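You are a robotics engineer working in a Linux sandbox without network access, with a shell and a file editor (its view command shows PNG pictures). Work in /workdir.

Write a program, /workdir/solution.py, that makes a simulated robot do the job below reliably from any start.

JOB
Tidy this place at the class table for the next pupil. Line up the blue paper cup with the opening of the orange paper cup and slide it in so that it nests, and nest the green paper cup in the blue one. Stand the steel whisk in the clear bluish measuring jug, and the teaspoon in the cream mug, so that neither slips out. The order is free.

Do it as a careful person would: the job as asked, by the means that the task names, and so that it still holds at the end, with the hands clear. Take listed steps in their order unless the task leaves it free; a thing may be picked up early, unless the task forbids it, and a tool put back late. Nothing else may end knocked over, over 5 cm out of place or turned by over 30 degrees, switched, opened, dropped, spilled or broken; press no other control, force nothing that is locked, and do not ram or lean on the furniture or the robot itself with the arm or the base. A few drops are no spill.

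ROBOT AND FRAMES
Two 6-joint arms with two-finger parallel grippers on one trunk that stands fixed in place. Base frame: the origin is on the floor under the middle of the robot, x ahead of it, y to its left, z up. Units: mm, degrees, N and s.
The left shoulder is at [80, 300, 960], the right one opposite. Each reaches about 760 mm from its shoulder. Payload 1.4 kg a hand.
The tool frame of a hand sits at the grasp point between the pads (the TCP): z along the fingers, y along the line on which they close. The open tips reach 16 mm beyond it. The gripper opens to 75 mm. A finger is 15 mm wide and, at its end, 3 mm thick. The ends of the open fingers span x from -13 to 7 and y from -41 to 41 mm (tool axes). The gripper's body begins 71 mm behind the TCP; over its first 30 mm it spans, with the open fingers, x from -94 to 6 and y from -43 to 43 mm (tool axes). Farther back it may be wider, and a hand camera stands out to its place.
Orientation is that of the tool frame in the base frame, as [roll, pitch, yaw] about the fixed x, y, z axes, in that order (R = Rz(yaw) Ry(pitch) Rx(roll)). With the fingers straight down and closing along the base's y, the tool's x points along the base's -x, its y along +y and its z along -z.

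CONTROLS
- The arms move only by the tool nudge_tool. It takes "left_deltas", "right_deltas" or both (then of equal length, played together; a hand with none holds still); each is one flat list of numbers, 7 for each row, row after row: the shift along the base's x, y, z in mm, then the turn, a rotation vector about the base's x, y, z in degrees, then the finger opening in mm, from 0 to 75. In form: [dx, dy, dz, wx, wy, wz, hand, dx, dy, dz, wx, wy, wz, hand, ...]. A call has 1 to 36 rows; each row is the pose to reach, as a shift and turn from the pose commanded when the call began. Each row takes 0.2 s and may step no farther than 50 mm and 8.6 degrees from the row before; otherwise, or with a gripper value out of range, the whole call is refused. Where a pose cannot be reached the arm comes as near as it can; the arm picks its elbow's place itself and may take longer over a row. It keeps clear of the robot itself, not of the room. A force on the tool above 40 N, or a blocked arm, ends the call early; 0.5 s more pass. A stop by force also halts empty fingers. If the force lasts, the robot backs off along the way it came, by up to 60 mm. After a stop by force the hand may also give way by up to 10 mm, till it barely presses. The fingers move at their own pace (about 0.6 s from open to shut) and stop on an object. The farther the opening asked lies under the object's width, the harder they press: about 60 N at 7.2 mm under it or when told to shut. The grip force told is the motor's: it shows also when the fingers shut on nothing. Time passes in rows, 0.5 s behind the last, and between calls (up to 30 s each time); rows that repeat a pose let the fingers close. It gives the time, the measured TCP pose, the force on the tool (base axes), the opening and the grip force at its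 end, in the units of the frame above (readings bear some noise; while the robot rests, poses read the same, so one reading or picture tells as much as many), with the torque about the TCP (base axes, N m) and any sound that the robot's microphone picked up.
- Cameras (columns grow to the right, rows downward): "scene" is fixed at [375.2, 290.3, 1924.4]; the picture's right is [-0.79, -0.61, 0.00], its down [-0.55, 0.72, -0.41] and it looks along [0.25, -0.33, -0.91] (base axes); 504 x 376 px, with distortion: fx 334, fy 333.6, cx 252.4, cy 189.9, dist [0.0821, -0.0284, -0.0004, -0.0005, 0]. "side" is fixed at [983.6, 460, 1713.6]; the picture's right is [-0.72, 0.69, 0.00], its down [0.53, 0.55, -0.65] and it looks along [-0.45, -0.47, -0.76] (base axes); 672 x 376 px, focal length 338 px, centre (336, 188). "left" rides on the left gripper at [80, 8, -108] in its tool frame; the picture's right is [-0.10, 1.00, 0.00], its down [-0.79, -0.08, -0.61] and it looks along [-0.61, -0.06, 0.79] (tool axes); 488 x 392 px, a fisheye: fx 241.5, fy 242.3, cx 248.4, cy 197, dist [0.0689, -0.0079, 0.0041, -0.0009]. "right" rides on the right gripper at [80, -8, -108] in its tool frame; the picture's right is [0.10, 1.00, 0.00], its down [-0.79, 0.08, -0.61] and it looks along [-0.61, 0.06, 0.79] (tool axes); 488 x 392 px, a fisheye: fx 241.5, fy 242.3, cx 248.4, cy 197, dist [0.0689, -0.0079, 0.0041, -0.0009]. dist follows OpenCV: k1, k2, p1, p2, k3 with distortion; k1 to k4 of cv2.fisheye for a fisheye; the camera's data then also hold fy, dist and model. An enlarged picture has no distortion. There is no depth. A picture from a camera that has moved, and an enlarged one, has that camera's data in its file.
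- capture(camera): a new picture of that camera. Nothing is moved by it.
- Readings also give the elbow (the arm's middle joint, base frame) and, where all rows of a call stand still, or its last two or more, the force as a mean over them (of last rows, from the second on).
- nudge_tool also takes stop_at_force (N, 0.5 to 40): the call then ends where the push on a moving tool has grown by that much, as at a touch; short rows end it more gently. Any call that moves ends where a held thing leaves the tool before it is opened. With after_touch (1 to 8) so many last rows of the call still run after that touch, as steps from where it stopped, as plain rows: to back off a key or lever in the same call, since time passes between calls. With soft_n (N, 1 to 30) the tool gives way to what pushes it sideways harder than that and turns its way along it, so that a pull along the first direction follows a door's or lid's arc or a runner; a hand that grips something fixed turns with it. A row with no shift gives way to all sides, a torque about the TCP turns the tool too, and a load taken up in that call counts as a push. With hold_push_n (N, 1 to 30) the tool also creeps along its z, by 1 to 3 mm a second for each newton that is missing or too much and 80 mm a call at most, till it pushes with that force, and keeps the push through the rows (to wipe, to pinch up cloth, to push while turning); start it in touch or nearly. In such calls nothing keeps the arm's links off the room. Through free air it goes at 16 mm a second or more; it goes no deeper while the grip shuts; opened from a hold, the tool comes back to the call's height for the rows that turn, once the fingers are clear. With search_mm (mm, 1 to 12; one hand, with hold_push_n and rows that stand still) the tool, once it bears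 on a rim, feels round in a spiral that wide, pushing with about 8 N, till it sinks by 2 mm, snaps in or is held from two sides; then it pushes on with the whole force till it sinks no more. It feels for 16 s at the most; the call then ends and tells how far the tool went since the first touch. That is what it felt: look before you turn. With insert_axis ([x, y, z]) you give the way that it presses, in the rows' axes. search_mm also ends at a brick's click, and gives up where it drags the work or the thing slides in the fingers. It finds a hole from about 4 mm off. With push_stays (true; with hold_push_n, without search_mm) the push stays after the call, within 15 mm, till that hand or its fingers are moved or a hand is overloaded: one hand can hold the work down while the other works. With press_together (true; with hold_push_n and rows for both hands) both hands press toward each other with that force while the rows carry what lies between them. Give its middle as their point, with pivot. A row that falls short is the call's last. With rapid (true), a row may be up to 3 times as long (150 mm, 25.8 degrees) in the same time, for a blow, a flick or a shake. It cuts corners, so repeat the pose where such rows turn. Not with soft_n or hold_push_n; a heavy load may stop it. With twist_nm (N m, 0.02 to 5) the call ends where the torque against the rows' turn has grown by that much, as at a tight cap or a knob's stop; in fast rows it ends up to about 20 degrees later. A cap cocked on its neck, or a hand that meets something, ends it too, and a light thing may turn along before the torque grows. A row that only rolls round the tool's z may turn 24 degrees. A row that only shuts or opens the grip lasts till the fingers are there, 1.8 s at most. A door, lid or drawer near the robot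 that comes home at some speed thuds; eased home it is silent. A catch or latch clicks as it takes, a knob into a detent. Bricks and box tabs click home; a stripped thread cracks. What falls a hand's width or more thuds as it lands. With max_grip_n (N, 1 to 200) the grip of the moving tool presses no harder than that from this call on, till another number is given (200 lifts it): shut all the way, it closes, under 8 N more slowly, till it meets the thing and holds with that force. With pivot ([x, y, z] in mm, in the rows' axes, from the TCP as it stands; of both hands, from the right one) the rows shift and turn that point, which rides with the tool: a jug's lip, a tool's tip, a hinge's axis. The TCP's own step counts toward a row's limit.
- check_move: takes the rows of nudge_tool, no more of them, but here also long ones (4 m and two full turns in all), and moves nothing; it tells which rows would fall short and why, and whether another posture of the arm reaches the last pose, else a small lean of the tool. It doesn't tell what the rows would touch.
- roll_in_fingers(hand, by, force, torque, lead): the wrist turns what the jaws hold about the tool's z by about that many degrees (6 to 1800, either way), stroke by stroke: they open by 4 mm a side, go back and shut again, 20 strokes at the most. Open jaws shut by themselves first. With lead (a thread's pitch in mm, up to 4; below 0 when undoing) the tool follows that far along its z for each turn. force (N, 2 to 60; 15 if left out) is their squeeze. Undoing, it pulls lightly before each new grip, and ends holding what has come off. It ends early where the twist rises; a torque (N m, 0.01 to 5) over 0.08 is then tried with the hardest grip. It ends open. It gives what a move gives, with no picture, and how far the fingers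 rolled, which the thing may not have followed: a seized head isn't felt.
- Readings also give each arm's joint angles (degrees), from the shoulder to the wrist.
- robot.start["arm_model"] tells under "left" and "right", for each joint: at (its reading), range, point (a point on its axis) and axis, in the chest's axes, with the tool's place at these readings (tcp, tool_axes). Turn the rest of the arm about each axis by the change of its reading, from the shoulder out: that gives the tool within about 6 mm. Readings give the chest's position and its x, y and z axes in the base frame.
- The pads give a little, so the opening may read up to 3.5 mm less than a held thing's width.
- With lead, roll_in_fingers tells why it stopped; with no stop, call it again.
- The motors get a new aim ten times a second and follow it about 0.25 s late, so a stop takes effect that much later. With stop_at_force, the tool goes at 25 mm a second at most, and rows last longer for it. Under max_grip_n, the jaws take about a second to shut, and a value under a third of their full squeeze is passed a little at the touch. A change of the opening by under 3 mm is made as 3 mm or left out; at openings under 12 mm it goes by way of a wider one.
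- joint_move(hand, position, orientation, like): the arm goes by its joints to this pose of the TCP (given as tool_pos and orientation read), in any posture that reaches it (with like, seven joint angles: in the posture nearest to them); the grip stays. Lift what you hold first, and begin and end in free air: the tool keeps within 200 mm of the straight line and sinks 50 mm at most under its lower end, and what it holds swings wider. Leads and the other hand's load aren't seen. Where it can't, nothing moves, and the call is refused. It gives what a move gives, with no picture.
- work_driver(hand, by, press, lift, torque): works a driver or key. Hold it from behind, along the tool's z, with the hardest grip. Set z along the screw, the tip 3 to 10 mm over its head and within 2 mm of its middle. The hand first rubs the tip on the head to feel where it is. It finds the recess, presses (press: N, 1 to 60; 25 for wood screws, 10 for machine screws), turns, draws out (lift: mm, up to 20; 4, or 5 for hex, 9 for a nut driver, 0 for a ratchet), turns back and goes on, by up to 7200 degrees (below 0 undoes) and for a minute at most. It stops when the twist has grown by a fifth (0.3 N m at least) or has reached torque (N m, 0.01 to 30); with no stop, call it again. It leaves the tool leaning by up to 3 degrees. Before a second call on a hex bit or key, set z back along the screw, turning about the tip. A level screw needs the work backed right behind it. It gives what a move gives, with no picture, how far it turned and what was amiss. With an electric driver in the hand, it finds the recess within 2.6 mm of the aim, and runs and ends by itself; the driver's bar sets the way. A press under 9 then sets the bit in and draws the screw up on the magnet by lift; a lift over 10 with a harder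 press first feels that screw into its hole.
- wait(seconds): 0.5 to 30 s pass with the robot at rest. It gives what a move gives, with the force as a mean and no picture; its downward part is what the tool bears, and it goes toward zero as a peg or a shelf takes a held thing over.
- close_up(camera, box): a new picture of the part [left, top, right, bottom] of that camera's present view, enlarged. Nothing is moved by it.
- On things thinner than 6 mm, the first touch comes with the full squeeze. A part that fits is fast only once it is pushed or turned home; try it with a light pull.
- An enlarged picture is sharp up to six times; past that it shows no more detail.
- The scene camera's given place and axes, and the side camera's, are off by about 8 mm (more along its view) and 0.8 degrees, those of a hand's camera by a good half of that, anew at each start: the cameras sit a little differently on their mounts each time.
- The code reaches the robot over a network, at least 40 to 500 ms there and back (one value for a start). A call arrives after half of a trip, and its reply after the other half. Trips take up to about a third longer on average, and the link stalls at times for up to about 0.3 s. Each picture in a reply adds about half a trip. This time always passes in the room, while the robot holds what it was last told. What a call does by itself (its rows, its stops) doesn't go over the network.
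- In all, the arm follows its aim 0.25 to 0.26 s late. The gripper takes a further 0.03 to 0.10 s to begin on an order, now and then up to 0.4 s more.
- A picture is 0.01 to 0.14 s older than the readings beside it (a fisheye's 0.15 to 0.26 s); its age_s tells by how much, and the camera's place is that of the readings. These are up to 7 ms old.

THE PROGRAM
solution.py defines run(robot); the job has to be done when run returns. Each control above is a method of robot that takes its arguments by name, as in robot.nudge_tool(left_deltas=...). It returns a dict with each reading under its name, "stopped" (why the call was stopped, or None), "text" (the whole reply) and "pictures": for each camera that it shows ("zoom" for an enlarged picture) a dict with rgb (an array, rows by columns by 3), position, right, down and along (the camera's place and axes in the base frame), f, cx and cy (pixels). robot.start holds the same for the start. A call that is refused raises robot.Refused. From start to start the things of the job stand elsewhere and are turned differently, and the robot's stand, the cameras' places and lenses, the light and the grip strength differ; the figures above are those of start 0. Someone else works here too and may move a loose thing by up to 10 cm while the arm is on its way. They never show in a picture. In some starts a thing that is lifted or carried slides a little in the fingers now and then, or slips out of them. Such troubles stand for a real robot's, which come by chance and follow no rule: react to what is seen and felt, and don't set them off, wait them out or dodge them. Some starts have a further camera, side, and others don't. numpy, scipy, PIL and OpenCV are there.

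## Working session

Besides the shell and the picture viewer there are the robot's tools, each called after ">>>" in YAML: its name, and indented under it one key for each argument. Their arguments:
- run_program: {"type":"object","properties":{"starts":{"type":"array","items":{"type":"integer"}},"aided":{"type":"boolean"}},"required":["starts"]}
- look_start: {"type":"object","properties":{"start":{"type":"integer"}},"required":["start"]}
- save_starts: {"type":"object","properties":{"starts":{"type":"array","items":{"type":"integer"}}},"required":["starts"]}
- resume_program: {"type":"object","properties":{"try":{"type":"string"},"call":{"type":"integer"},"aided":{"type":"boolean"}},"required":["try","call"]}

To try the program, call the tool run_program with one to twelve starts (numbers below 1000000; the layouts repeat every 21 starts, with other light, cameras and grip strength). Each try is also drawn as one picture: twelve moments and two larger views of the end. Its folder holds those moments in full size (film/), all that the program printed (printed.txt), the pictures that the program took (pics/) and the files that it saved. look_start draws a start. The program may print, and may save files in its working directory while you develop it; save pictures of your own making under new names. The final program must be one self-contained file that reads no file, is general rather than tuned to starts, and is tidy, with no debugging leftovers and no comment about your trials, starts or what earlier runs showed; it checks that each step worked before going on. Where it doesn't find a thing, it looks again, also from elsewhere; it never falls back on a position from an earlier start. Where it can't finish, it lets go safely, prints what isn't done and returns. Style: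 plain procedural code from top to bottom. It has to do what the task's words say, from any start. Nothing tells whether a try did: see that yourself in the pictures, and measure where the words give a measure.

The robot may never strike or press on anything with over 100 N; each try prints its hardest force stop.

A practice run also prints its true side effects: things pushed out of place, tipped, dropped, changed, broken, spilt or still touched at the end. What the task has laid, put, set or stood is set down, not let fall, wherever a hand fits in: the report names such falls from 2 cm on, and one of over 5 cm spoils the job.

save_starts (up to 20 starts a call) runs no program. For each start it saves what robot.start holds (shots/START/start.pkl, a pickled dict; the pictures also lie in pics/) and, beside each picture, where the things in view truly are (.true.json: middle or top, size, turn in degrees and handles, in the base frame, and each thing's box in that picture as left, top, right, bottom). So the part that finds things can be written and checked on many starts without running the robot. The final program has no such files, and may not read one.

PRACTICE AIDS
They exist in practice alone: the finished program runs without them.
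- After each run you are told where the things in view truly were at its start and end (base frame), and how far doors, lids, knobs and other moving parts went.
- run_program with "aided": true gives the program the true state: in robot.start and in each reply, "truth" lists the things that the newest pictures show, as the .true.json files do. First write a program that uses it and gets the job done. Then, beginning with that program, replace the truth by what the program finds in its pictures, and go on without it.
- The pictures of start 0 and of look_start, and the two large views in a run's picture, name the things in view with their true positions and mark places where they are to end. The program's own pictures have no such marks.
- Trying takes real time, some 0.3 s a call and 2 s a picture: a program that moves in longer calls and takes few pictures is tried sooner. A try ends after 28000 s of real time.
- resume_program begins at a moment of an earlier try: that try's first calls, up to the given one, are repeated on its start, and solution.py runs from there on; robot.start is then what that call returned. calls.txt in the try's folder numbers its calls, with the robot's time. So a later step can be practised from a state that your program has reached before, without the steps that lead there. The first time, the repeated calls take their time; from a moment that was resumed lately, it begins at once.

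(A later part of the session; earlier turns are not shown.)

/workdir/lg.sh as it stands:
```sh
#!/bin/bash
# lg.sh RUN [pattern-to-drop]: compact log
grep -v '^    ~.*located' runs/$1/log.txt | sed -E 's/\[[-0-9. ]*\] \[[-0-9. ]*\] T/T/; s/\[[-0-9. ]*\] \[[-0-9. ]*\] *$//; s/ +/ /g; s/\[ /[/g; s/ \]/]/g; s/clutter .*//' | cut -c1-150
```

```bash
cd /workdir; ./lg.sh 020_start19 | awk '/ROUND/{n++} n==1' | cut -c1-130; echo ...; ./lg.sh 020_start19 | awk '/ROUND/{n++} n>=7' | grep -v "^ c" | cut -c1-130 | head -32; echo; ./lg.sh 020_start12 | tail -12;  for r in 2 4 8 9 12 19; do grep inside runs/020_start$r/log.txt | grep -v cup | awk '{for(i=1;i<=NF;i++) if($i~/^L[01]/) printf "%s%s:%s ", ($1=="~"?"~":""), substr($4,1,2), $i}'; echo; done
```

```text
ROUND ('blue cup', 'orange cup') 6 c 91
SURVEY c99 unseen [] 
PLAN cup 1.1 left None
 [9] c104 located cup mv [0. -1. 0.] 0.0d L1.12 T[3 3 0] z902 t0/0
 c105 t163 err [-1. 0.2 -0.1] 0.1 F [-9.7 1.7 -1.2] w 40.0 0.1 
 [10] c108 located cup mv [-0.3 -0.3 0.] 0.0d L1.19 T[3 3 0] z902 t0/0
 c110 t167 err [0.7 0.5 1.8] 0.1 F [-2.3 0.9 -1.1] w 40.0 0.1 
 c111 t170 err [1.7 0.3 2.1] 0.5 F [1.4 0. -0.2] w 7.3 17.8 closed
 [11] c115 held cup mv [4.4 -1.2 1.1] 0.7d L0.98 T[2 4 0] z927 t2/0
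 [12] c120 held cup mv [0.1 0.2 -0.5] 0.7d L0.97 T[2 3 0] z1050 t2/1
 [13] c120 located cup mv [-0.4 -0.7 -0.] 0.0d L0.00 T[2 3 2] z935 t0/0
SURVEY c130 unseen [] 
 [14] c136 held cup mv [0.2 -0.2 0.8] 0.5d L0.97 T[2 3 -1] z1051 t2/0
 [15] c136 located cup mv [1.9 -1.1 -0.] 0.0d L0.00 T[1 4 2] z935 t0/0
 c139 t206 err [1.7 0.2 0.4] 0.5 F [7.1 0. 2.] w 7.6 18.9 down
...
ROUND ('teaspoon', 'mug') 5 c 354
SURVEY c362 unseen [] 
PLAN teaspoon 2.7 right None
 [44] c367 located teaspoon mv [-0.6 -1.6 -0.] 1.0d L1.05 T[3 3 0] z858 t13/94
 [45] c371 located teaspoon mv [0.7 -1.5 -0.] 0.7d L1.10 T[3 4 0] z858 t13/94
 [46] c377 held teaspoon mv [0.3 -2.1 -0.7] 3.9d L1.10 T[2 3 0] z883 t14/97
 [47] c385 heldX teaspoon mv [11.2 4.2 1.7] 14.1d L0.73 T[-12 -2 0] z1036 t99/20
 [48] c385 located mug mv [1. 0.6 0.] 0.0d L1.30 T[-2 2 0] z899 t0/0
 [49] c393 heldX teaspoon mv [-9.4 -0.2 -2.6] 8.9d L1.13 T[-1 1 3] z939 t98/7
 [50] c393 located mug mv [-1.1 -0.6 0.] 0.0d L1.22 T[-1 3 0] z899 t0/0
 lowered [-11.3 0.4 15.8]
 [51] c399 inside teaspoon mv [-5.1 4.8 -1.] 7.0d L0.52 T[0 -6 3] z927 t105/19
ROUND ('teaspoon', 'mug') 4 c 402
SURVEY c410 unseen [] 
PLAN teaspoon None None
ROUND ('teaspoon', 'mug') 1 c 410
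SURVEY c418 unseen [] 
PLAN whisk 1.1 right None
 [52] c423 located whisk mv [-0.4 0.7 0.] 0.3d L1.06 T[4 1 7] z877 t3/94
 [53] c427 located whisk mv [-0.1 -0.1 0.] 0.0d L1.10 T[5 1 7] z877 t3/94
 [54] c433 held whisk mv [-1.7 1.9 -2.7] 1.5d L1.25 T[5 0 9] z904 t3/93
 [55] c440 heldX whisk mv [-5.3 1.1 -2.3] 1.5d L0.81 T[-3 -3 0] z1131 t93/26
 [56] c440 located jug mv [0.3 -0.2 0.] 0.0d L1.17 T[1 3 0] z924 t0/0
 [57] c449 held whisk mv [3.3 -1.3 2.] 1.4d L0.87 T[-5 -1 -3] z984 t94/26
 [58] c449 located jug mv [2.8 -2.5 0.] 0.0d L1.06 T[1 4 0] z924 t0/0
 lowered [0.6 24.4 7.]
 [59] c455 inside whisk mv [-3.9 5.9 7.4] 5.9d L0.94 T[-5 0 -3] z979 t94/32
ROUND ('whisk', 'jug') 6 c 456
SURVEY c464 unseen [] 
PLAN teaspoon None None
ROUND ('teaspoon', 'mug') -2 c 464
SURVEY c472 unseen [] 

 c414 t682 err [0.7 0.2 0.2] 0.3 F [1.2 1.9 3.3] w 26.2 0.0 
 c415 t684 err [2.6 -1.1 0.1] 0.7 F [3.3 1.9 3.4] w 6.6 46.5 closed
 [51] c419 held teaspoon mv [2.6 -1.2 -0.4] 2.2d L1.01 T[5 -5 0] z885 t1/92
 [52] c426 held teaspoon mv [1.9 -5.2 -0.7] 7.0d L0.87 T[-2 0 0] z1028 t99/14
 [53] c426 located mug mv [0.3 -1.2 0.] 0.0d L0.96 T[-3 -7 0] z899 t0/0
 c429 t710 err [-0.7 -0.3 -3.5] 0.2 F [0. 1.7 2.5] w 6.6 45.8 
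 [54] c432 heldX teaspoon mv [-3.2 9.4 10.1] 9.2d L1.22 T[2 -10 -10] z938 t99/8
 [55] c432 located mug mv [-2.3 -0.5 0.] 0.0d L0.91 T[-1 -7 0] z899 t0/0
 lowered [-5.8 11.6 27.4]
 [56] c438 inside teaspoon mv [1.8 -1. 3.] 8.4d L0.55 T[1 8 4] z925 t78/36
ROUND ('teaspoon', 'mug') 0 c 440
SURVEY c448 unseen [] 
te:L0.57 wh:L0.95 te:L0.74 
te:L1.19 wh:L0.44 wh:L1.38 
te:L0.78 wh:L1.10 
te:L1.24 wh:L0.69 
wh:L1.01 te:L0.55 
te:L0.52 wh:L0.94 
```

```bash
cd /workdir; wc -l src/*.py; cat src/10_geom.py src/20_arm.py
```

```text
  170 src/10_geom.py
  187 src/20_arm.py
  248 src/30_calib.py
  268 src/40_find.py
  294 src/50_plan.py
  346 src/60_tasks.py
   53 src/90_run.py
   39 src/base0.py
   52 src/cam0.py
   73 src/devwrap.py
   26 src/exp1.py
   29 src/exp2.py
   10 src/exp3.py
   12 src/exp4.py
    9 src/exp5.py
   17 src/exp6.py
   22 src/exp7.py
   21 src/exp8.py
   51 src/kin0.py
 1927 total
"""Nest three paper cups, stand a whisk in a jug and a teaspoon in a mug.

The program first calibrates the arms against the overhead camera by matching hand
camera pictures to a map of the table. It then finds each thing by its shape, plans
reachable and collision-free moves, looks again just before each grasp and release,
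and checks the result of every step. Lengths are in mm and angles in degrees.
"""
from itertools import permutations, product
from types import SimpleNamespace

import cv2
import numpy as np
from scipy.optimize import least_squares

UP = np.array([0.0, 0.0, 1.0])
HANDS = ("left", "right")
SIDE = {"left": 1, "right": -1}

# What goes into what, in the order of work.
STEPS = (("blue cup", "orange cup"), ("green cup", "blue cup"), ("teaspoon", "mug"), ("whisk", "jug"))
NAMES = ("blue cup", "orange cup", "green cup", "jug", "mug", "whisk", "teaspoon")

# The table top and the part of it that is searched (x from, x to, y from, y to).
TABLE = 851.0
AREA = (230, 960, -640, 640)


# ---------------------------------------------------------------- geometry

def first_of(items):
    return items[0]


def unit(v):
    return np.asarray(v, float) / max(np.linalg.norm(v), 1e-9)


def cross(a, b):
    return np.array([a[1] * b[2] - a[2] * b[1], a[2] * b[0] - a[0] * b[2], a[0] * b[1] - a[1] * b[0]])


def turn(vector):
    """Rotation matrix of a rotation vector."""
    return cv2.Rodrigues(np.radians(np.asarray(vector, float)))[0]


def turn_of(matrix):
    """Rotation vector of a rotation matrix."""
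    return np.degrees(cv2.Rodrigues(matrix)[0].ravel())


def heading(azimuth):
    return np.array([np.cos(np.radians(azimuth)), np.sin(np.radians(azimuth)), 0.0])


def azimuth_of(v):
    return np.degrees(np.arctan2(v[1], v[0]))


def angle_between(a, b):
    return np.degrees(np.arccos(np.clip(unit(a) @ unit(b), -1, 1)))


def aim(azimuth, pitch, roll=0.0):
    """Tool axes with the fingers toward the azimuth, pitched down from level."""
    y = heading(azimuth + 90)
    z = turn(y * pitch) @ heading(azimuth)
    return np.column_stack([cross(y, z), y, z]) @ turn([0, 0, roll])


def blend(a, b, share):
    """The pose that lies the given share of the way from pose a to pose b."""
    return a[0] + (b[0] - a[0]) * share, turn(turn_of(b[1] @ a[1].T) * share) @ a[1]


def blur(image, sigma):
    return cv2.GaussianBlur(image, (0, 0), sigma)


def disc(radius):
    return cv2.getStructuringElement(cv2.MORPH_ELLIPSE, (2 * radius + 1, 2 * radius + 1))


# ---------------------------------------------------------------- cameras

def picture_of(reply):
    return with_axes(next(iter(reply["pictures"].values())))


def with_axes(picture):
    u, _, vt = np.linalg.svd(np.column_stack([picture["right"], picture["down"], picture["along"]]))
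    return dict(picture, position=np.asarray(picture["position"], float), axes=u @ vt)


def shifted(camera, error):
    """The camera turned by error[:3] and moved by error[3:]."""
    return dict(camera, axes=turn(error[:3]) @ camera["axes"], position=camera["position"] + error[3:])


def project(camera, points):
    """Pixels of points of the base frame."""
    local = (np.asarray(points, float) - camera["position"]) @ camera["axes"]
    x, y, z = local[..., 0], local[..., 1], local[..., 2]
    if camera.get("model") == "fisheye":
        r = np.maximum(np.hypot(x, y), 1e-9)
        angle = np.minimum(np.arctan2(r, z), 1.6)
        gain = angle * fisheye_gain(camera, angle) / r
        x, y = x * gain, y * gain
    else:
        x, y = x / np.maximum(z, 1), y / np.maximum(z, 1)
        if camera.get("model") == "radial":
            x, y = distort(camera, x, y)
    return np.stack([camera["cx"] + camera["f"] * x, camera["cy"] + camera.get("fy", camera["f"]) * y], -1)


def fisheye_gain(camera, angle):
    k, a2 = camera["dist"], angle * angle
    return 1 + a2 * (k[0] + a2 * (k[1] + a2 * (k[2] + a2 * k[3])))


def distort(camera, x, y):
    k1, k2, p1, p2, k3 = camera["dist"]
    r2 = np.minimum(x * x + y * y, 2)
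    gain = 1 + r2 * (k1 + r2 * (k2 + r2 * k3))
    return (x * gain + 2 * p1 * x * y + p2 * (r2 + 2 * x * x),
            y * gain + 2 * p2 * x * y + p1 * (r2 + 2 * y * y))


def sight_lines(camera, pixels):
    """Directions (base frame) through pixels of a fisheye or an undistorted picture."""
    x = (pixels[..., 0] - camera["cx"]) / camera["f"]
    y = (pixels[..., 1] - camera["cy"]) / camera.get("fy", camera["f"])
    z = np.ones_like(x)
    if camera.get("model") == "fisheye":
        r = angle = np.maximum(np.hypot(x, y), 1e-9)
        for _ in range(6):
            angle = r / fisheye_gain(camera, angle)
        z = r / np.tan(angle)
    lines = np.stack([x, y, z], -1)
    return lines / np.linalg.norm(lines, axis=-1, keepdims=True) @ camera["axes"].T


def on_level(origin, lines, height):
    """Where sight lines meet the level plane at this height."""
    return origin + lines * ((height - origin[2]) / np.minimum(lines[..., 2:], -0.01))


def pixel_grid(camera):
    rows, columns = camera["rgb"].shape[:2]
    return np.stack(np.meshgrid(np.arange(columns), np.arange(rows)), -1).astype(float)


def level_grid(box, height, step=1.0):
    """Points of a level plane; rows run along x and columns along y."""
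    x, y = np.meshgrid(np.arange(box[0], box[1], step), np.arange(box[2], box[3], step), indexing="ij")
    return np.stack([x, y, np.full_like(x, height)], -1)


def sample(camera, points, image):
    """Values of an image of this camera at a 2-d array of points, and which are in view."""
    pixels = project(camera, points).astype(np.float32)
    u, v = pixels[..., 0], pixels[..., 1]
    inside = (u >= 0) & (u <= image.shape[1] - 1) & (v >= 0) & (v <= image.shape[0] - 1)
    return cv2.remap(image, u, v, cv2.INTER_LINEAR, borderMode=cv2.BORDER_REPLICATE), inside


def paleness(rgb):
    """Near 1 for white and grey, near 0.3 for the orange mats, whatever the brightness."""
    rgb = rgb.astype(np.float32) + 8
    return (rgb[..., 1] + rgb[..., 2]) / (2 * rgb[..., 0])


# ---------------------------------------------------------------- arm model

# Link lengths, the forearm's fixed bend and the TCP's place beside and beyond the wrist.
HIP, UPPER_ARM, FOREARM, WRIST, BEND = 20.0, 264.0, 252.3, 74.0, 13.77
TCP_ASIDE, TCP_BEYOND = 44.0, 166.3
JOINTS = [0, 1, 3, 4, 5, 6]
# How far each joint gives under gravity, in degrees per metre of lever.
SAG = np.array([0.0, 2.2, 2.0, 3.9, 10.6, 0.0])
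# How far each joint trails its command through friction, in degrees.
FRICTION = np.array([0.22, 0.72, 0.48, 0.48, 0.37, 0.3])
# Expected size of an arm's errors: joint offsets, base turn and shift, camera turn and shift.
ARM_SPREAD = np.array([0.5, 0.8, 1.0, 4, 1.5, 2.5] + [0.4, 1.0, 0.3, 15, 5, 5] + [0.45] * 3 + [5] * 3)


def describe_arm(start, hand):
    model = start["arm_model"][hand]
    base = np.array(model["point"][0]) * [1, 1, 0] + start["chest position"]
    camera = with_axes(start["pictures"][hand])
    position, axes = read_pose(start, hand)
    limits = np.array(model["range"], float)[JOINTS]
    limits[2, 0] = BEND + 8
    return SimpleNamespace(
        hand=hand, side=SIDE[hand], base=base, limits=limits, error=np.zeros(18),
        lens=((camera["position"] - position) @ axes, axes.T @ camera["axes"]),
        command=(position, axes), grip=75.0, tips=None, held=None)


def read_pose(reading, hand):
    roll, pitch, yaw = reading[hand + "_orientation"]
    axes = turn([0, 0, yaw]) @ turn([0, pitch, 0]) @ turn([roll, 0, 0])
    return np.array(reading[hand + "_tool_pos"], float), axes


def ideal_chain(arm, q):
    """Shoulder, elbow, wrist, wrist crossing and TCP, and the tool's axes, of a faultless arm."""
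    out = heading(-arm.side * q[0])
    angles = np.radians([q[1], q[1] + q[2] - BEND, q[1] + q[2] + q[3], q[1] + q[2] + q[3] + 90])
    upper, fore, link, x0 = np.outer(np.sin(angles), out) + np.outer(np.cos(angles), UP)
    swing, roll = np.radians([arm.side * (q[4] - 90), -arm.side * q[5]])
    z = link * np.cos(swing) + cross(UP, out) * np.sin(swing)
    x = x0 * np.cos(roll) + cross(z, x0) * np.sin(roll)
    links = [arm.base + HIP * out, UPPER_ARM * upper, FOREARM * fore, WRIST * link, TCP_ASIDE * x + TCP_BEYOND * z]
    return np.cumsum(links, 0), np.column_stack([x, cross(z, x), z])


def ideal_joints(arm, position, axes):
    """Joint angles of a faultless arm for a pose; out of reach shows as a straight elbow."""
    x, z = axes[:, 0], axes[:, 2]
    centre = position - TCP_ASIDE * x - TCP_BEYOND * z - arm.base
    azimuth = azimuth_of(centre)
    out = heading(azimuth)
    link = np.arctan2(z @ out, z[2]) % (2 * np.pi)
    swing = np.arcsin(np.clip(z @ cross(UP, out), -1, 1))
    reach, rise = centre @ out - HIP - WRIST * np.sin(link), centre[2] - WRIST * np.cos(link)
    cosine = (reach ** 2 + rise ** 2 - UPPER_ARM ** 2 - FOREARM ** 2) / (2 * UPPER_ARM * FOREARM)
    elbow = np.arccos(np.clip(cosine, -1, 1))
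    shoulder = np.arctan2(reach, rise) - np.arctan2(FOREARM * np.sin(elbow), UPPER_ARM + FOREARM * np.cos(elbow))
    x0 = out * np.cos(link) - UP * np.sin(link)
    roll = np.arctan2(x @ cross(z, x0), x @ x0)
    shoulder, elbow, link, swing, roll = np.degrees([shoulder, elbow, link, swing, roll])
    return np.array([-arm.side * azimuth, shoulder, elbow + BEND, link - shoulder - elbow - BEND,
                     90 + arm.side * swing, -arm.side * roll])


def joint_slip(arm, q):
    """True joint angles less those that the motors read."""
    (shoulder, elbow, wrist, centre, _), axes = ideal_chain(arm, q)
    out, load = heading(-arm.side * q[0]), axes @ [54.0, 0, 70]
    swing_axis = arm.side * cross(unit(centre - wrist), cross(UP, out))
    levers = np.array([0, (centre - shoulder) @ out, (centre - elbow) @ out, (centre + load - wrist) @ out,
                       cross(UP, load) @ swing_axis, 0]) / 1000
    return arm.error[:6] + SAG * levers


def chain(arm, q):
    """Like ideal_chain, for true joint angles on the arm's true base."""
    points, axes = ideal_chain(arm, q)
    tilt = turn(arm.error[6:9])
    return (points - arm.base) @ tilt.T + arm.base + arm.error[9:12], tilt @ axes


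def pose_at(arm, q):
    points, axes = chain(arm, q)
    return points[-1], axes


def joints_for(arm, pose):
    """True joint angles for a true pose."""
    tilt = turn(arm.error[6:9])
    return ideal_joints(arm, (pose[0] - arm.base - arm.error[9:12]) @ tilt + arm.base, tilt.T @ pose[1])


def true_joints(arm, pose_read):
    q = ideal_joints(arm, *pose_read)
    return q + joint_slip(arm, q)


def pose_to_command(arm, q):
    points, axes = ideal_chain(arm, q - joint_slip(arm, q - arm.error[:6]))
    return points[-1], axes


def joint_room(arm, q):
    """Degrees left to the nearest joint limit."""
    q = q - arm.error[:6]
    return min((q - arm.limits[:, 0]).min(), (arm.limits[:, 1] - q).min())


def camera_on(arm, pose, picture):
    """The picture's camera as it truly sits on a hand at this pose."""
    return dict(picture, position=pose[0] + pose[1] @ (arm.lens[0] + arm.error[15:18]),
                axes=pose[1] @ turn(arm.error[12:15]) @ arm.lens[1])


def true_camera(arm, picture):
    axes = picture["axes"] @ arm.lens[1].T
    q = true_joints(arm, (picture["position"] - axes @ arm.lens[0], axes))
    return camera_on(arm, pose_at(arm, q), picture)


# ---------------------------------------------------------------- moving

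def joints_now(s, arm):
    return true_joints(arm, read_pose(s.reading, arm.hand))


def pose_now(s, arm):
    return pose_at(arm, joints_now(s, arm))


def send(s, arm, poses, **options):
    """Command these poses, one a row; gives the reason of a stop, if there was one."""
    for first in range(0, len(poses), 18):
        rows, (position, axes) = poses[first:first + 18], arm.command
        flat = [float(v) for p, r in rows for v in (*(p - position), *turn_of(r @ axes.T), arm.grip)]
        s.reading = s.robot.nudge_tool(**{arm.hand + "_deltas": flat}, **options)
        if s.reading["stopped"]:
            arm.command = read_pose(s.reading, arm.hand)
            return s.reading["stopped"]
        arm.command = rows[-1]
    return None


def follow(s, arm, postures, pace=40.0, urge=1.0):
    """Go through these postures by the joints, at about pace mm a row, leading each joint by its friction."""
    fine = []
    for a, b in zip([joints_now(s, arm)] + postures, postures):
        lead = urge * FRICTION * np.tanh((b - a) / 0.25)
        lead[2] = max(lead[2], BEND + 4 - b[2] + arm.error[2])
        fine += [pose_to_command(arm, q + lead) for q in np.linspace(a, b, 2 + int(np.abs(b - a).max() / 0.4))[1:]]
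    fine = [blend(arm.command, fine[0], share) for share in np.linspace(0, 1, 12)] + fine
    poses = [arm.command]
    for last, pose in zip(fine, fine[1:]):
        if (np.linalg.norm(pose[0] - poses[-1][0]) > pace
                or np.linalg.norm(turn_of(pose[1] @ poses[-1][1].T)) > min(pace / 4, 8)):
            poses.append(last)
        if np.linalg.norm(pose[0] - poses[-1][0]) > 48 or np.linalg.norm(turn_of(pose[1] @ poses[-1][1].T)) > 8.4:
            poses.append(blend(last, pose, 0.5))
    return send(s, arm, poses[1:] + [fine[-1]] * 2)


def miss(s, arm, q):
    """How far the hand is from where this posture would have it."""
    return np.linalg.norm(pose_at(arm, q)[0] - pose_now(s, arm)[0])


def reach(s, arm, q, pace, within):
    """Go to a posture, and urge the joints on where they have stuck short of it."""
    stopped = follow(s, arm, [q], pace)
    for urge in (1.2, 1.5):
        if not stopped and miss(s, arm, q) > within:
            stopped = follow(s, arm, [q], pace, urge)
    return stopped


def set_grip(s, arm, opening, **options):
    arm.grip = float(opening)
    send(s, arm, [arm.command] * 3, **options)
    return s.reading[arm.hand + "_grip_width"]


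def relax(s, arm, sink=0.0):
    """Command the hand to where it is, so that it neither presses nor springs when it lets go."""
    position, axes = read_pose(s.reading, arm.hand)
    send(s, arm, [blend(arm.command, (position - UP * sink, axes), share) for share in (0.25, 0.5, 0.75, 1)])
```

```bash
cd /workdir; cat src/60_tasks.py src/90_run.py
```

```text
# ---------------------------------------------------------------- looking

# The likeness above which a thing counts as seen, and the same for a utensil that a vessel partly hides.
SURE, SURE_INSIDE = 0.76, 0.67


def prepared(s, camera):
    """The picture with its edges, and with what may hide things in it."""
    robot = [balls for hand, arm in s.arms.items()
             for balls in robot_balls(arm, joints_now(s, arm), s.reading[hand + "_grip_width"])]
    return dict(camera, edges=edge_field(camera["rgb"]), robot=np.vstack(robot), things=s.things)


def look(s, arm, *things):
    """The hand camera's picture, and a close overhead one of these things."""
    own = true_camera(arm, hand_picture(s, arm))
    scene = scene_camera(s, s.scene)
    pixels = project(scene, [along(thing, height) for thing in things for height in (0, thing.length)])
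    low, high = pixels.min(0), pixels.max(0)
    size = np.array([4, 3]) * max(((high - low + 50) / [4, 3]).max(), scene["f"] / 10)
    return [prepared(s, own), prepared(s, scene_camera(s, zoom(s, (low + high) / 2, *size)))]


def topmost(group):
    return [thing for thing in group if thing.kind == group[0].kind][-1]


def located(s, thing, cameras):
    """Correct the place of a thing, with all that is nested with it; tells whether the pictures show it there."""
    group = stack(s, thing)
    top = topmost(group)
    before = pose_of(top)
    fit_on_table(top, cameras)
    for other in group:
        other.position = other.position + (top.position - before[0]) * (other is not top)
    show(s, 'located', top, cameras, before) #DBG
    return likeness(top, cameras) > SURE


def resting_poses(thing, vessel):
    """How a thing may stand in a vessel once it is let go."""
    floor = along(vessel, FLOOR[vessel.kind])
    if thing.kind == "cup":
        return [(floor, vessel.axes)]
    depth, rim = vessel.length - FLOOR[vessel.kind], RIMS[vessel.kind][0] - radius_at(thing, vessel.length)
    return [(floor - heading(toward) * aside * rim,
             leaning(toward, np.degrees(np.arctan2((1 + aside) * rim, depth))) @ turn(UP * spin))
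            for toward, aside, spin in product(range(0, 360, 6), (0.2, 0.5, 0.85), range(0, 360, 90))
            if thing.kind == "teaspoon" or not spin]


def seen_inside(s, thing, cameras):
    """Whether the pictures show the thing standing in the vessel it was brought to; if so, it is noted there."""
    vessel, last = thing.bound_for, pose_of(thing)
    if not (vessel and vessel.seen):
        return False
    cameras = [camera for camera in cameras if sample(camera, along(vessel, vessel.length)[None, None], camera["rgb"])[1].all()]
    soft, guesses, fits = [dict(camera, edges=blur(camera["edges"], 1.5)) for camera in cameras], [], []
    for thing.position, thing.axes in resting_poses(thing, vessel):
        guesses.append((supports(thing, soft).sum(), pose_of(thing)))
    for _, guess in sorted(guesses, key=first_of)[-4:]:
        thing.position, thing.axes = guess
        fit(thing, cameras, middle_of(thing), np.diag([2.5, 2.5, 0, 3, 3, 3]))
        near = np.linalg.norm(thing.position - guess[0]) < 16 and angle_between(thing.axes[:, 2], guess[1][:, 2]) < 12
        fits.append((likeness(thing, cameras) * near, pose_of(thing)))
    score, (thing.position, thing.axes) = max(fits, key=first_of)
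    show(s, 'inside', thing, cameras, guess) #DBG
    if score > (SURE if thing.kind == "cup" else SURE_INSIDE):
        thing.seen, thing.inside = True, vessel
    else:
        thing.position, thing.axes = last
    return thing.seen


def find(s, thing, cameras):
    """Search the table for a thing, with all that is in it; tells whether it was found."""
    group = stack(s, thing)
    top, last = topmost(group), [pose_of(member) for member in group]
    pictures = cameras + [true_camera(arm, picture) for arm, picture in s.glimpses]
    colour = next((i for i, name in enumerate(CUPS) if s.things[name] is top), None)
    start, options = top.position, []
    for score, guess in candidates(s, cameras, top.kind, FLOOR["cup"] * (len(group) - 1) * (top.kind == "cup")):
        if not any(other.seen and apart(middle_of(other), middle_of(guess)) < 45 for other in s.things.values()):
            if colour is not None:
                votes = colour_votes(guess, pictures)
                score += votes[colour] - np.delete(votes, colour).max()
            options.append((score + 0.3 * (apart(guess.position, start) < 130), guess))
    for _, guess in sorted(options, key=lambda option: -option[0])[:3]:
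        for member, (position, _) in zip(group, last):
            member.position, member.seen = position + guess.position - start, True
        top.axes = guess.axes
        if located(s, thing, cameras):
            if thing.kind in HANDLE:
                thing.handle = find_handle(thing, pictures)
            return True
    for member, pose in zip(group, last):
        (member.position, member.axes), member.seen = pose, False
    return False


def loose_things(s):
    held = [arm.held.thing for arm in s.arms.values() if arm.held]
    return [thing for thing in s.things.values() if not thing.inside and not any(thing is other for other in held)]


def survey(s):
    """Look over the table from above, and find anew whatever is no longer where it was."""
    above = [prepared(s, scene_camera(s, tile)) for tile in photograph_table(s)]
    for thing in loose_things(s):
        if thing.kind == "cup" and not thing.seen:
            seen_inside(s, thing, above)
    for thing in loose_things(s):
        if thing.seen and not located(s, thing, above):
            for member in stack(s, thing):
                member.seen = False
    for thing in loose_things(s):
        if not thing.seen and not find(s, thing, above):
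            seen_inside(s, thing, above)
    s.clutter = find_clutter(s, above)
    survey_report(s, above) #DBG


def viewpoint(s, arm, point, things):
    """A clear posture from which the hand camera sees the point from above and aside, or None."""
    toward = azimuth_of(point - arm.base)
    for rise, back in product((40, 90, 140, 200), (150, 200, 100)):
        q = joints_for(arm, (point + UP * rise - heading(toward) * back, aim(toward, 45 + rise / 8)))
        if joint_room(arm, q) > 5 and clearance(arm, q, things) > 30:
            return q
    return None


def look_elsewhere(s, thing):
    """Search for a thing with the hand cameras: in the vessel it was brought to, then on the table."""
    vessel = thing.bound_for
    points = [along(vessel, vessel.length)] if vessel else []
    points += [np.array([s.table.front + ahead, y, TABLE + 130]) for y, ahead in product((250, 0, -250), (130, 330))]
    for point in points:
        arm = s.arms["left" if point[1] > -30 else "right"]
        q = viewpoint(s, arm, point, obstacles(s))
        for other in s.arms.values():
            if other is not arm:
                park(s, other)
        if q is not None and travel(s, arm, q):
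            cameras = look(s, arm, vessel or thing)
            if find(s, thing, cameras[:1]) or seen_inside(s, thing, cameras):
                break
    for arm in s.arms.values():
        park(s, arm)


# ---------------------------------------------------------------- handling

GRIP_FORCE = {"cup": 15, "whisk": 45, "teaspoon": 35}
# After a missed grip of the teaspoon, the soft arm is sent this much lower, till the fingertips rest on the table.
PRESS = 8.0


def travel(s, arm, goal):
    """Go to a posture past all things; tells whether the arm got there."""
    path = route(arm, joints_now(s, arm), goal, obstacles(s, arm.held and arm.held.thing))
    if path is None: log('  NO ROUTE') #DBG
    return path is not None and not any(follow(s, arm, [q], 28 if arm.held else 40) for q in path)


def move_to(s, arm, pose, pace):
    return follow(s, arm, [joints_for(arm, pose)], pace)


def park(s, arm):
    if miss(s, arm, parked(arm)) > 40 and not travel(s, arm, parked(arm)):
        raise_hand(s, arm)


def still_holding(s, arm):
    """Whether the load is still between the fingers; if not, it has to be searched for."""
    if arm.held and s.reading[arm.hand + "_grip_width"] < 0.8:
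        log("  LOST load", len(CALLS) - 1, s.reading["stopped"]) #DBG
        thing = arm.held.thing
        thing.position, thing.axes = compose(pose_now(s, arm), arm.held.pose)
        thing.seen, arm.held = False, None
    return arm.held is not None


def look_at_load(s, arm, *others):
    """Measure how the load sits in the fingers; gives the pictures."""
    thing, tool = arm.held.thing, pose_now(s, arm)
    thing.position, thing.axes = expected = compose(tool, arm.held.pose)
    cameras = look(s, arm, thing, *others)
    x, y, z = tool[1].T
    still, fits = np.zeros(3), []
    freedom = np.array([np.r_[y * 6, still], np.r_[x * 2, still], np.r_[z * 2, still],
                        np.r_[still, x * 3], np.r_[still, y * 1.5], np.r_[still, z * 3]])
    for swing, slide in [(0, 0)] + list(product((-30, -15, 0, 15, 30), (-12, 0, 12))):
        start = compose((tool[0] + z * 10 + x * slide, turn(y * swing)), raised(expected, -tool[0] - z * 10))
        thing.position, thing.axes = start
        fit(thing, cameras, tool[0] + z * 10, freedom)
        fits.append((likeness(thing, cameras) - abs(swing) / 150 - abs(slide) / 100, pose_of(thing)))
        if fits[0][0] > SURE + 0.08 or fits[0][0] == 0:
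            break
    thing.position, thing.axes = max(fits, key=first_of)[1]
    show(s, 'held' + 'X' * (len(fits) > 1), thing, cameras, expected) #DBG
    arm.held = holding(thing, tool)
    return cameras


def pick(s, thing, plan):
    """Approach, look, grasp and lift; tells whether the thing is in the hand."""
    arm = plan.arm
    arm.grip = OPENING[thing.kind]
    if not travel(s, arm, plan.postures[0]):
        return False
    for stage in (1, 2):
        before = pose_of(thing)
        if located(s, thing, look(s, arm, thing)):
            plan.poses = [compose(compose(pose_of(thing), inverse(before)), pose) for pose in plan.poses]
            stopped = reach(s, arm, joints_for(arm, plan.poses[stage]), 12, 3)
            status(s, arm, joints_for(arm, plan.poses[stage]), stopped) #DBG
            if not stopped:
                continue
        move_to(s, arm, plan.poses[0], 12)
        return False
    if thing.kind == "teaspoon" and thing.misses:
        move_to(s, arm, raised(plan.poses[-1], -UP * PRESS), 5)
        status(s, arm, joints_for(arm, plan.poses[2]), 'pressed') #DBG
    set_grip(s, arm, 0, max_grip_n=GRIP_FORCE[thing.kind])
    status(s, arm, joints_for(arm, plan.poses[2]), 'closed') #DBG
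    arm.held, plan.origin = holding(thing, pose_now(s, arm)), pose_of(thing)
    move_to(s, arm, raised(plan.poses[-1], UP * 28), 8)
    if still_holding(s, arm):
        look_at_load(s, arm)
    else:
        thing.misses += 1
    return still_holding(s, arm)


def let_go(s, arm, away):
    """Open the fingers where the hand is, and draw it back by this shift."""
    relax(s, arm)
    set_grip(s, arm, s.reading[arm.hand + "_grip_width"] + 20)
    arm.held.thing.seen, arm.held = False, None
    pose = pose_now(s, arm)
    follow(s, arm, [joints_for(arm, raised(pose, away * share)) for share in (0.5, 1)], 10)


def put_down(s, plan):
    """Set the load on the table, with the hand at the grasp pose of this plan."""
    arm, thing = plan.arm, plan.arm.held.thing
    if travel(s, arm, plan.postures[-1]) and still_holding(s, arm):
        move_to(s, arm, raised(plan.poses[-1], -UP * 2), 8)
        status(s, arm, plan.postures[2], 'down') #DBG
        thing.position, thing.axes = compose(plan.poses[-1], arm.held.pose)
        let_go(s, arm, (plan.poses[1][0] - plan.poses[2][0]) * 1.5)


def put_back(s, plan):
    """Set the load down where it was taken with this plan, or else on another free spot."""
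    arm, thing = plan.arm, plan.arm.held.thing
    others = obstacles(s, thing)
    for there in [make_thing(thing.kind, *plan.origin)] + [there for _, there in resting_places(s, thing)]:
        if still_holding(s, arm) and least_gap(others, placed(thing_balls(there), pose_of(there)), table=False) > 10:
            taken = compose(plan.poses[-1], arm.held.pose) if thing.kind == "cup" else plan.origin
            change = compose(pose_of(there), inverse(taken))
            down = grasp_plan(arm, there, [compose(change, pose) for pose in plan.poses], others)
            if down:
                put_down(s, down)


def lift_over(s, arm, height):
    """Raise the load till it hangs clear above this height, if the arm can."""
    thing = arm.held.thing
    for q in lifted(arm, joints_now(s, arm), obstacles(s, thing), 6):
        load = placed(thing_balls(thing), compose(pose_at(arm, q), arm.held.pose))
        if (load[:, 2] - load[:, 3]).min() > height + 10:
            follow(s, arm, [q], 28)
            return


def put_in(s, arm, vessel):
    """Carry the load over the vessel, line the two up, lower it in and let go; tells whether it was let go."""
    thing, near = arm.held.thing, None
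    lift_over(s, arm, along(vessel, vessel.length)[2])
    for _ in range(2):
        way = still_holding(s, arm) and placing(s, arm, arm.held, vessel, near)
        if not way: log('  NO WAY') #DBG
        if not (way and travel(s, arm, way[1][0]) and still_holding(s, arm)):
            return False
        if near is None and not located(s, vessel, look_at_load(s, arm, vessel)):
            return False
        near, postures, thing.bound_for = joints_now(s, arm), way[1], vessel
    stopped = reach(s, arm, postures[0], 10, 4) or follow(s, arm, postures[1:], 10)
    status(s, arm, postures[-1], stopped) #DBG
    if stopped or not still_holding(s, arm) or not lowered_in(s, arm, vessel):
        follow(s, arm, postures[-2::-1], 10)
        return False
    let_go(s, arm, UP * 35 if thing.kind == "cup" else -pose_now(s, arm)[1][:, 2] * 55)
    seen_inside(s, thing, look(s, arm, thing, vessel))
    return True


def lowered_in(s, arm, vessel):
    """Whether the pictures show the load's lower end well down inside the vessel."""
    cameras = look_at_load(s, arm, vessel)
    if not located(s, vessel, cameras) and len(supports(vessel, cameras)) >= 4:
        return False
    x, y, z = (arm.held.thing.position - vessel.position) @ vessel.axes
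    log('   lowered', np.array([x, y, z])) #DBG
    return np.hypot(x, y) < radius_at(vessel, 0) - 5 and z < FLOOR[vessel.kind] + 35


def step_aside(s, arm):
    """Swing the load outward over the table, so that the overhead camera sees the things."""
    things = obstacles(s, arm.held.thing)
    for swing in (35, 45, 55, 25):
        goal = joints_now(s, arm) - [swing, 0, 0, 0, 0, 0]
        if still_holding(s, arm) and clearance(arm, goal, things) > 30 and travel(s, arm, goal):
            return


def attempt(s, thing, vessel):
    """One try at a step: put the thing in its vessel, or lay it out better for that; tells if there was a way."""
    known, shift = {}, None
    plan = choose_grasp(s, thing, vessel, thing, known)
    if not plan or plan.cost > 3 and thing.kind != "cup":
        shift = choose_shift(s, thing, vessel, known, plan.cost - 0.5 if plan else 15)
    log("PLAN", thing.kind, plan and f'{plan.cost:.1f} {plan.arm.hand}', shift and (f'{shift[0].cost:.1f} {shift[0].arm.hand}', shift[1].poses[-1][0])) #DBG
    plan = shift[0] if shift else plan
    if not plan:
        return False
    arm = plan.arm
    if pick(s, thing, plan):
        if shift:
            put_down(s, shift[1])
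        elif not put_in(s, arm, vessel) and still_holding(s, arm):
            step_aside(s, arm)
            survey(s)
            if vessel.seen and still_holding(s, arm):
                put_in(s, arm, vessel)
    if still_holding(s, arm):
        put_back(s, plan)
    if still_holding(s, arm):
        let_go(s, arm, UP * 35)
    park(s, arm)
    return True


# ---------------------------------------------------------------- the job

TRIES = 7


def prepare(s):
    """Calibrate the cameras and the arms against each other."""
    for arm in s.arms.values():
        raise_hand(s, arm)
    s.tiles = photograph_table(s)
    map_table(s)
    for arm in s.arms.values():
        if not calibrate(s, arm):
            calibrate(s, arm)
    map_table(s)
    keep(s, 'state2.pkl') #DBG


def open_steps(s):
    return [(name, target) for name, target in STEPS if s.things[name].inside is not s.things[target]]


def work(s):
    """Survey the table and try the next step, until all are seen to be done or their tries are used up."""
    tries = dict.fromkeys(STEPS, TRIES)
    while True:
        survey(s)
        steps = open_steps(s)
        ready = [step for step in steps if tries[step] > 0 and step[1] not in dict(steps)]
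        if not ready:
            return
        step = max(ready, key=lambda step: min(tries[step], 4))
        thing, vessel = (s.things[name] for name in step)
        tries[step] -= 1
        if not vessel.seen:
            look_elsewhere(s, stack(s, vessel)[0])
        if not thing.seen:
            look_elsewhere(s, thing)
        if not thing.inside and not (thing.seen and vessel.seen and attempt(s, thing, vessel)):
            tries[step] -= 2
        log('ROUND', step, tries[step], 'c', len(CALLS) - 1) #DBG


def run(robot):
    s = begin(robot)
    prepare(s)
    work(s)
    for name, target in open_steps(s):
        print(f"Not done: the {name} is not seen in the {target}.")
    if not open_steps(s):
        print("Done: the cups are nested, the teaspoon stands in the mug and the whisk in the jug.")
```

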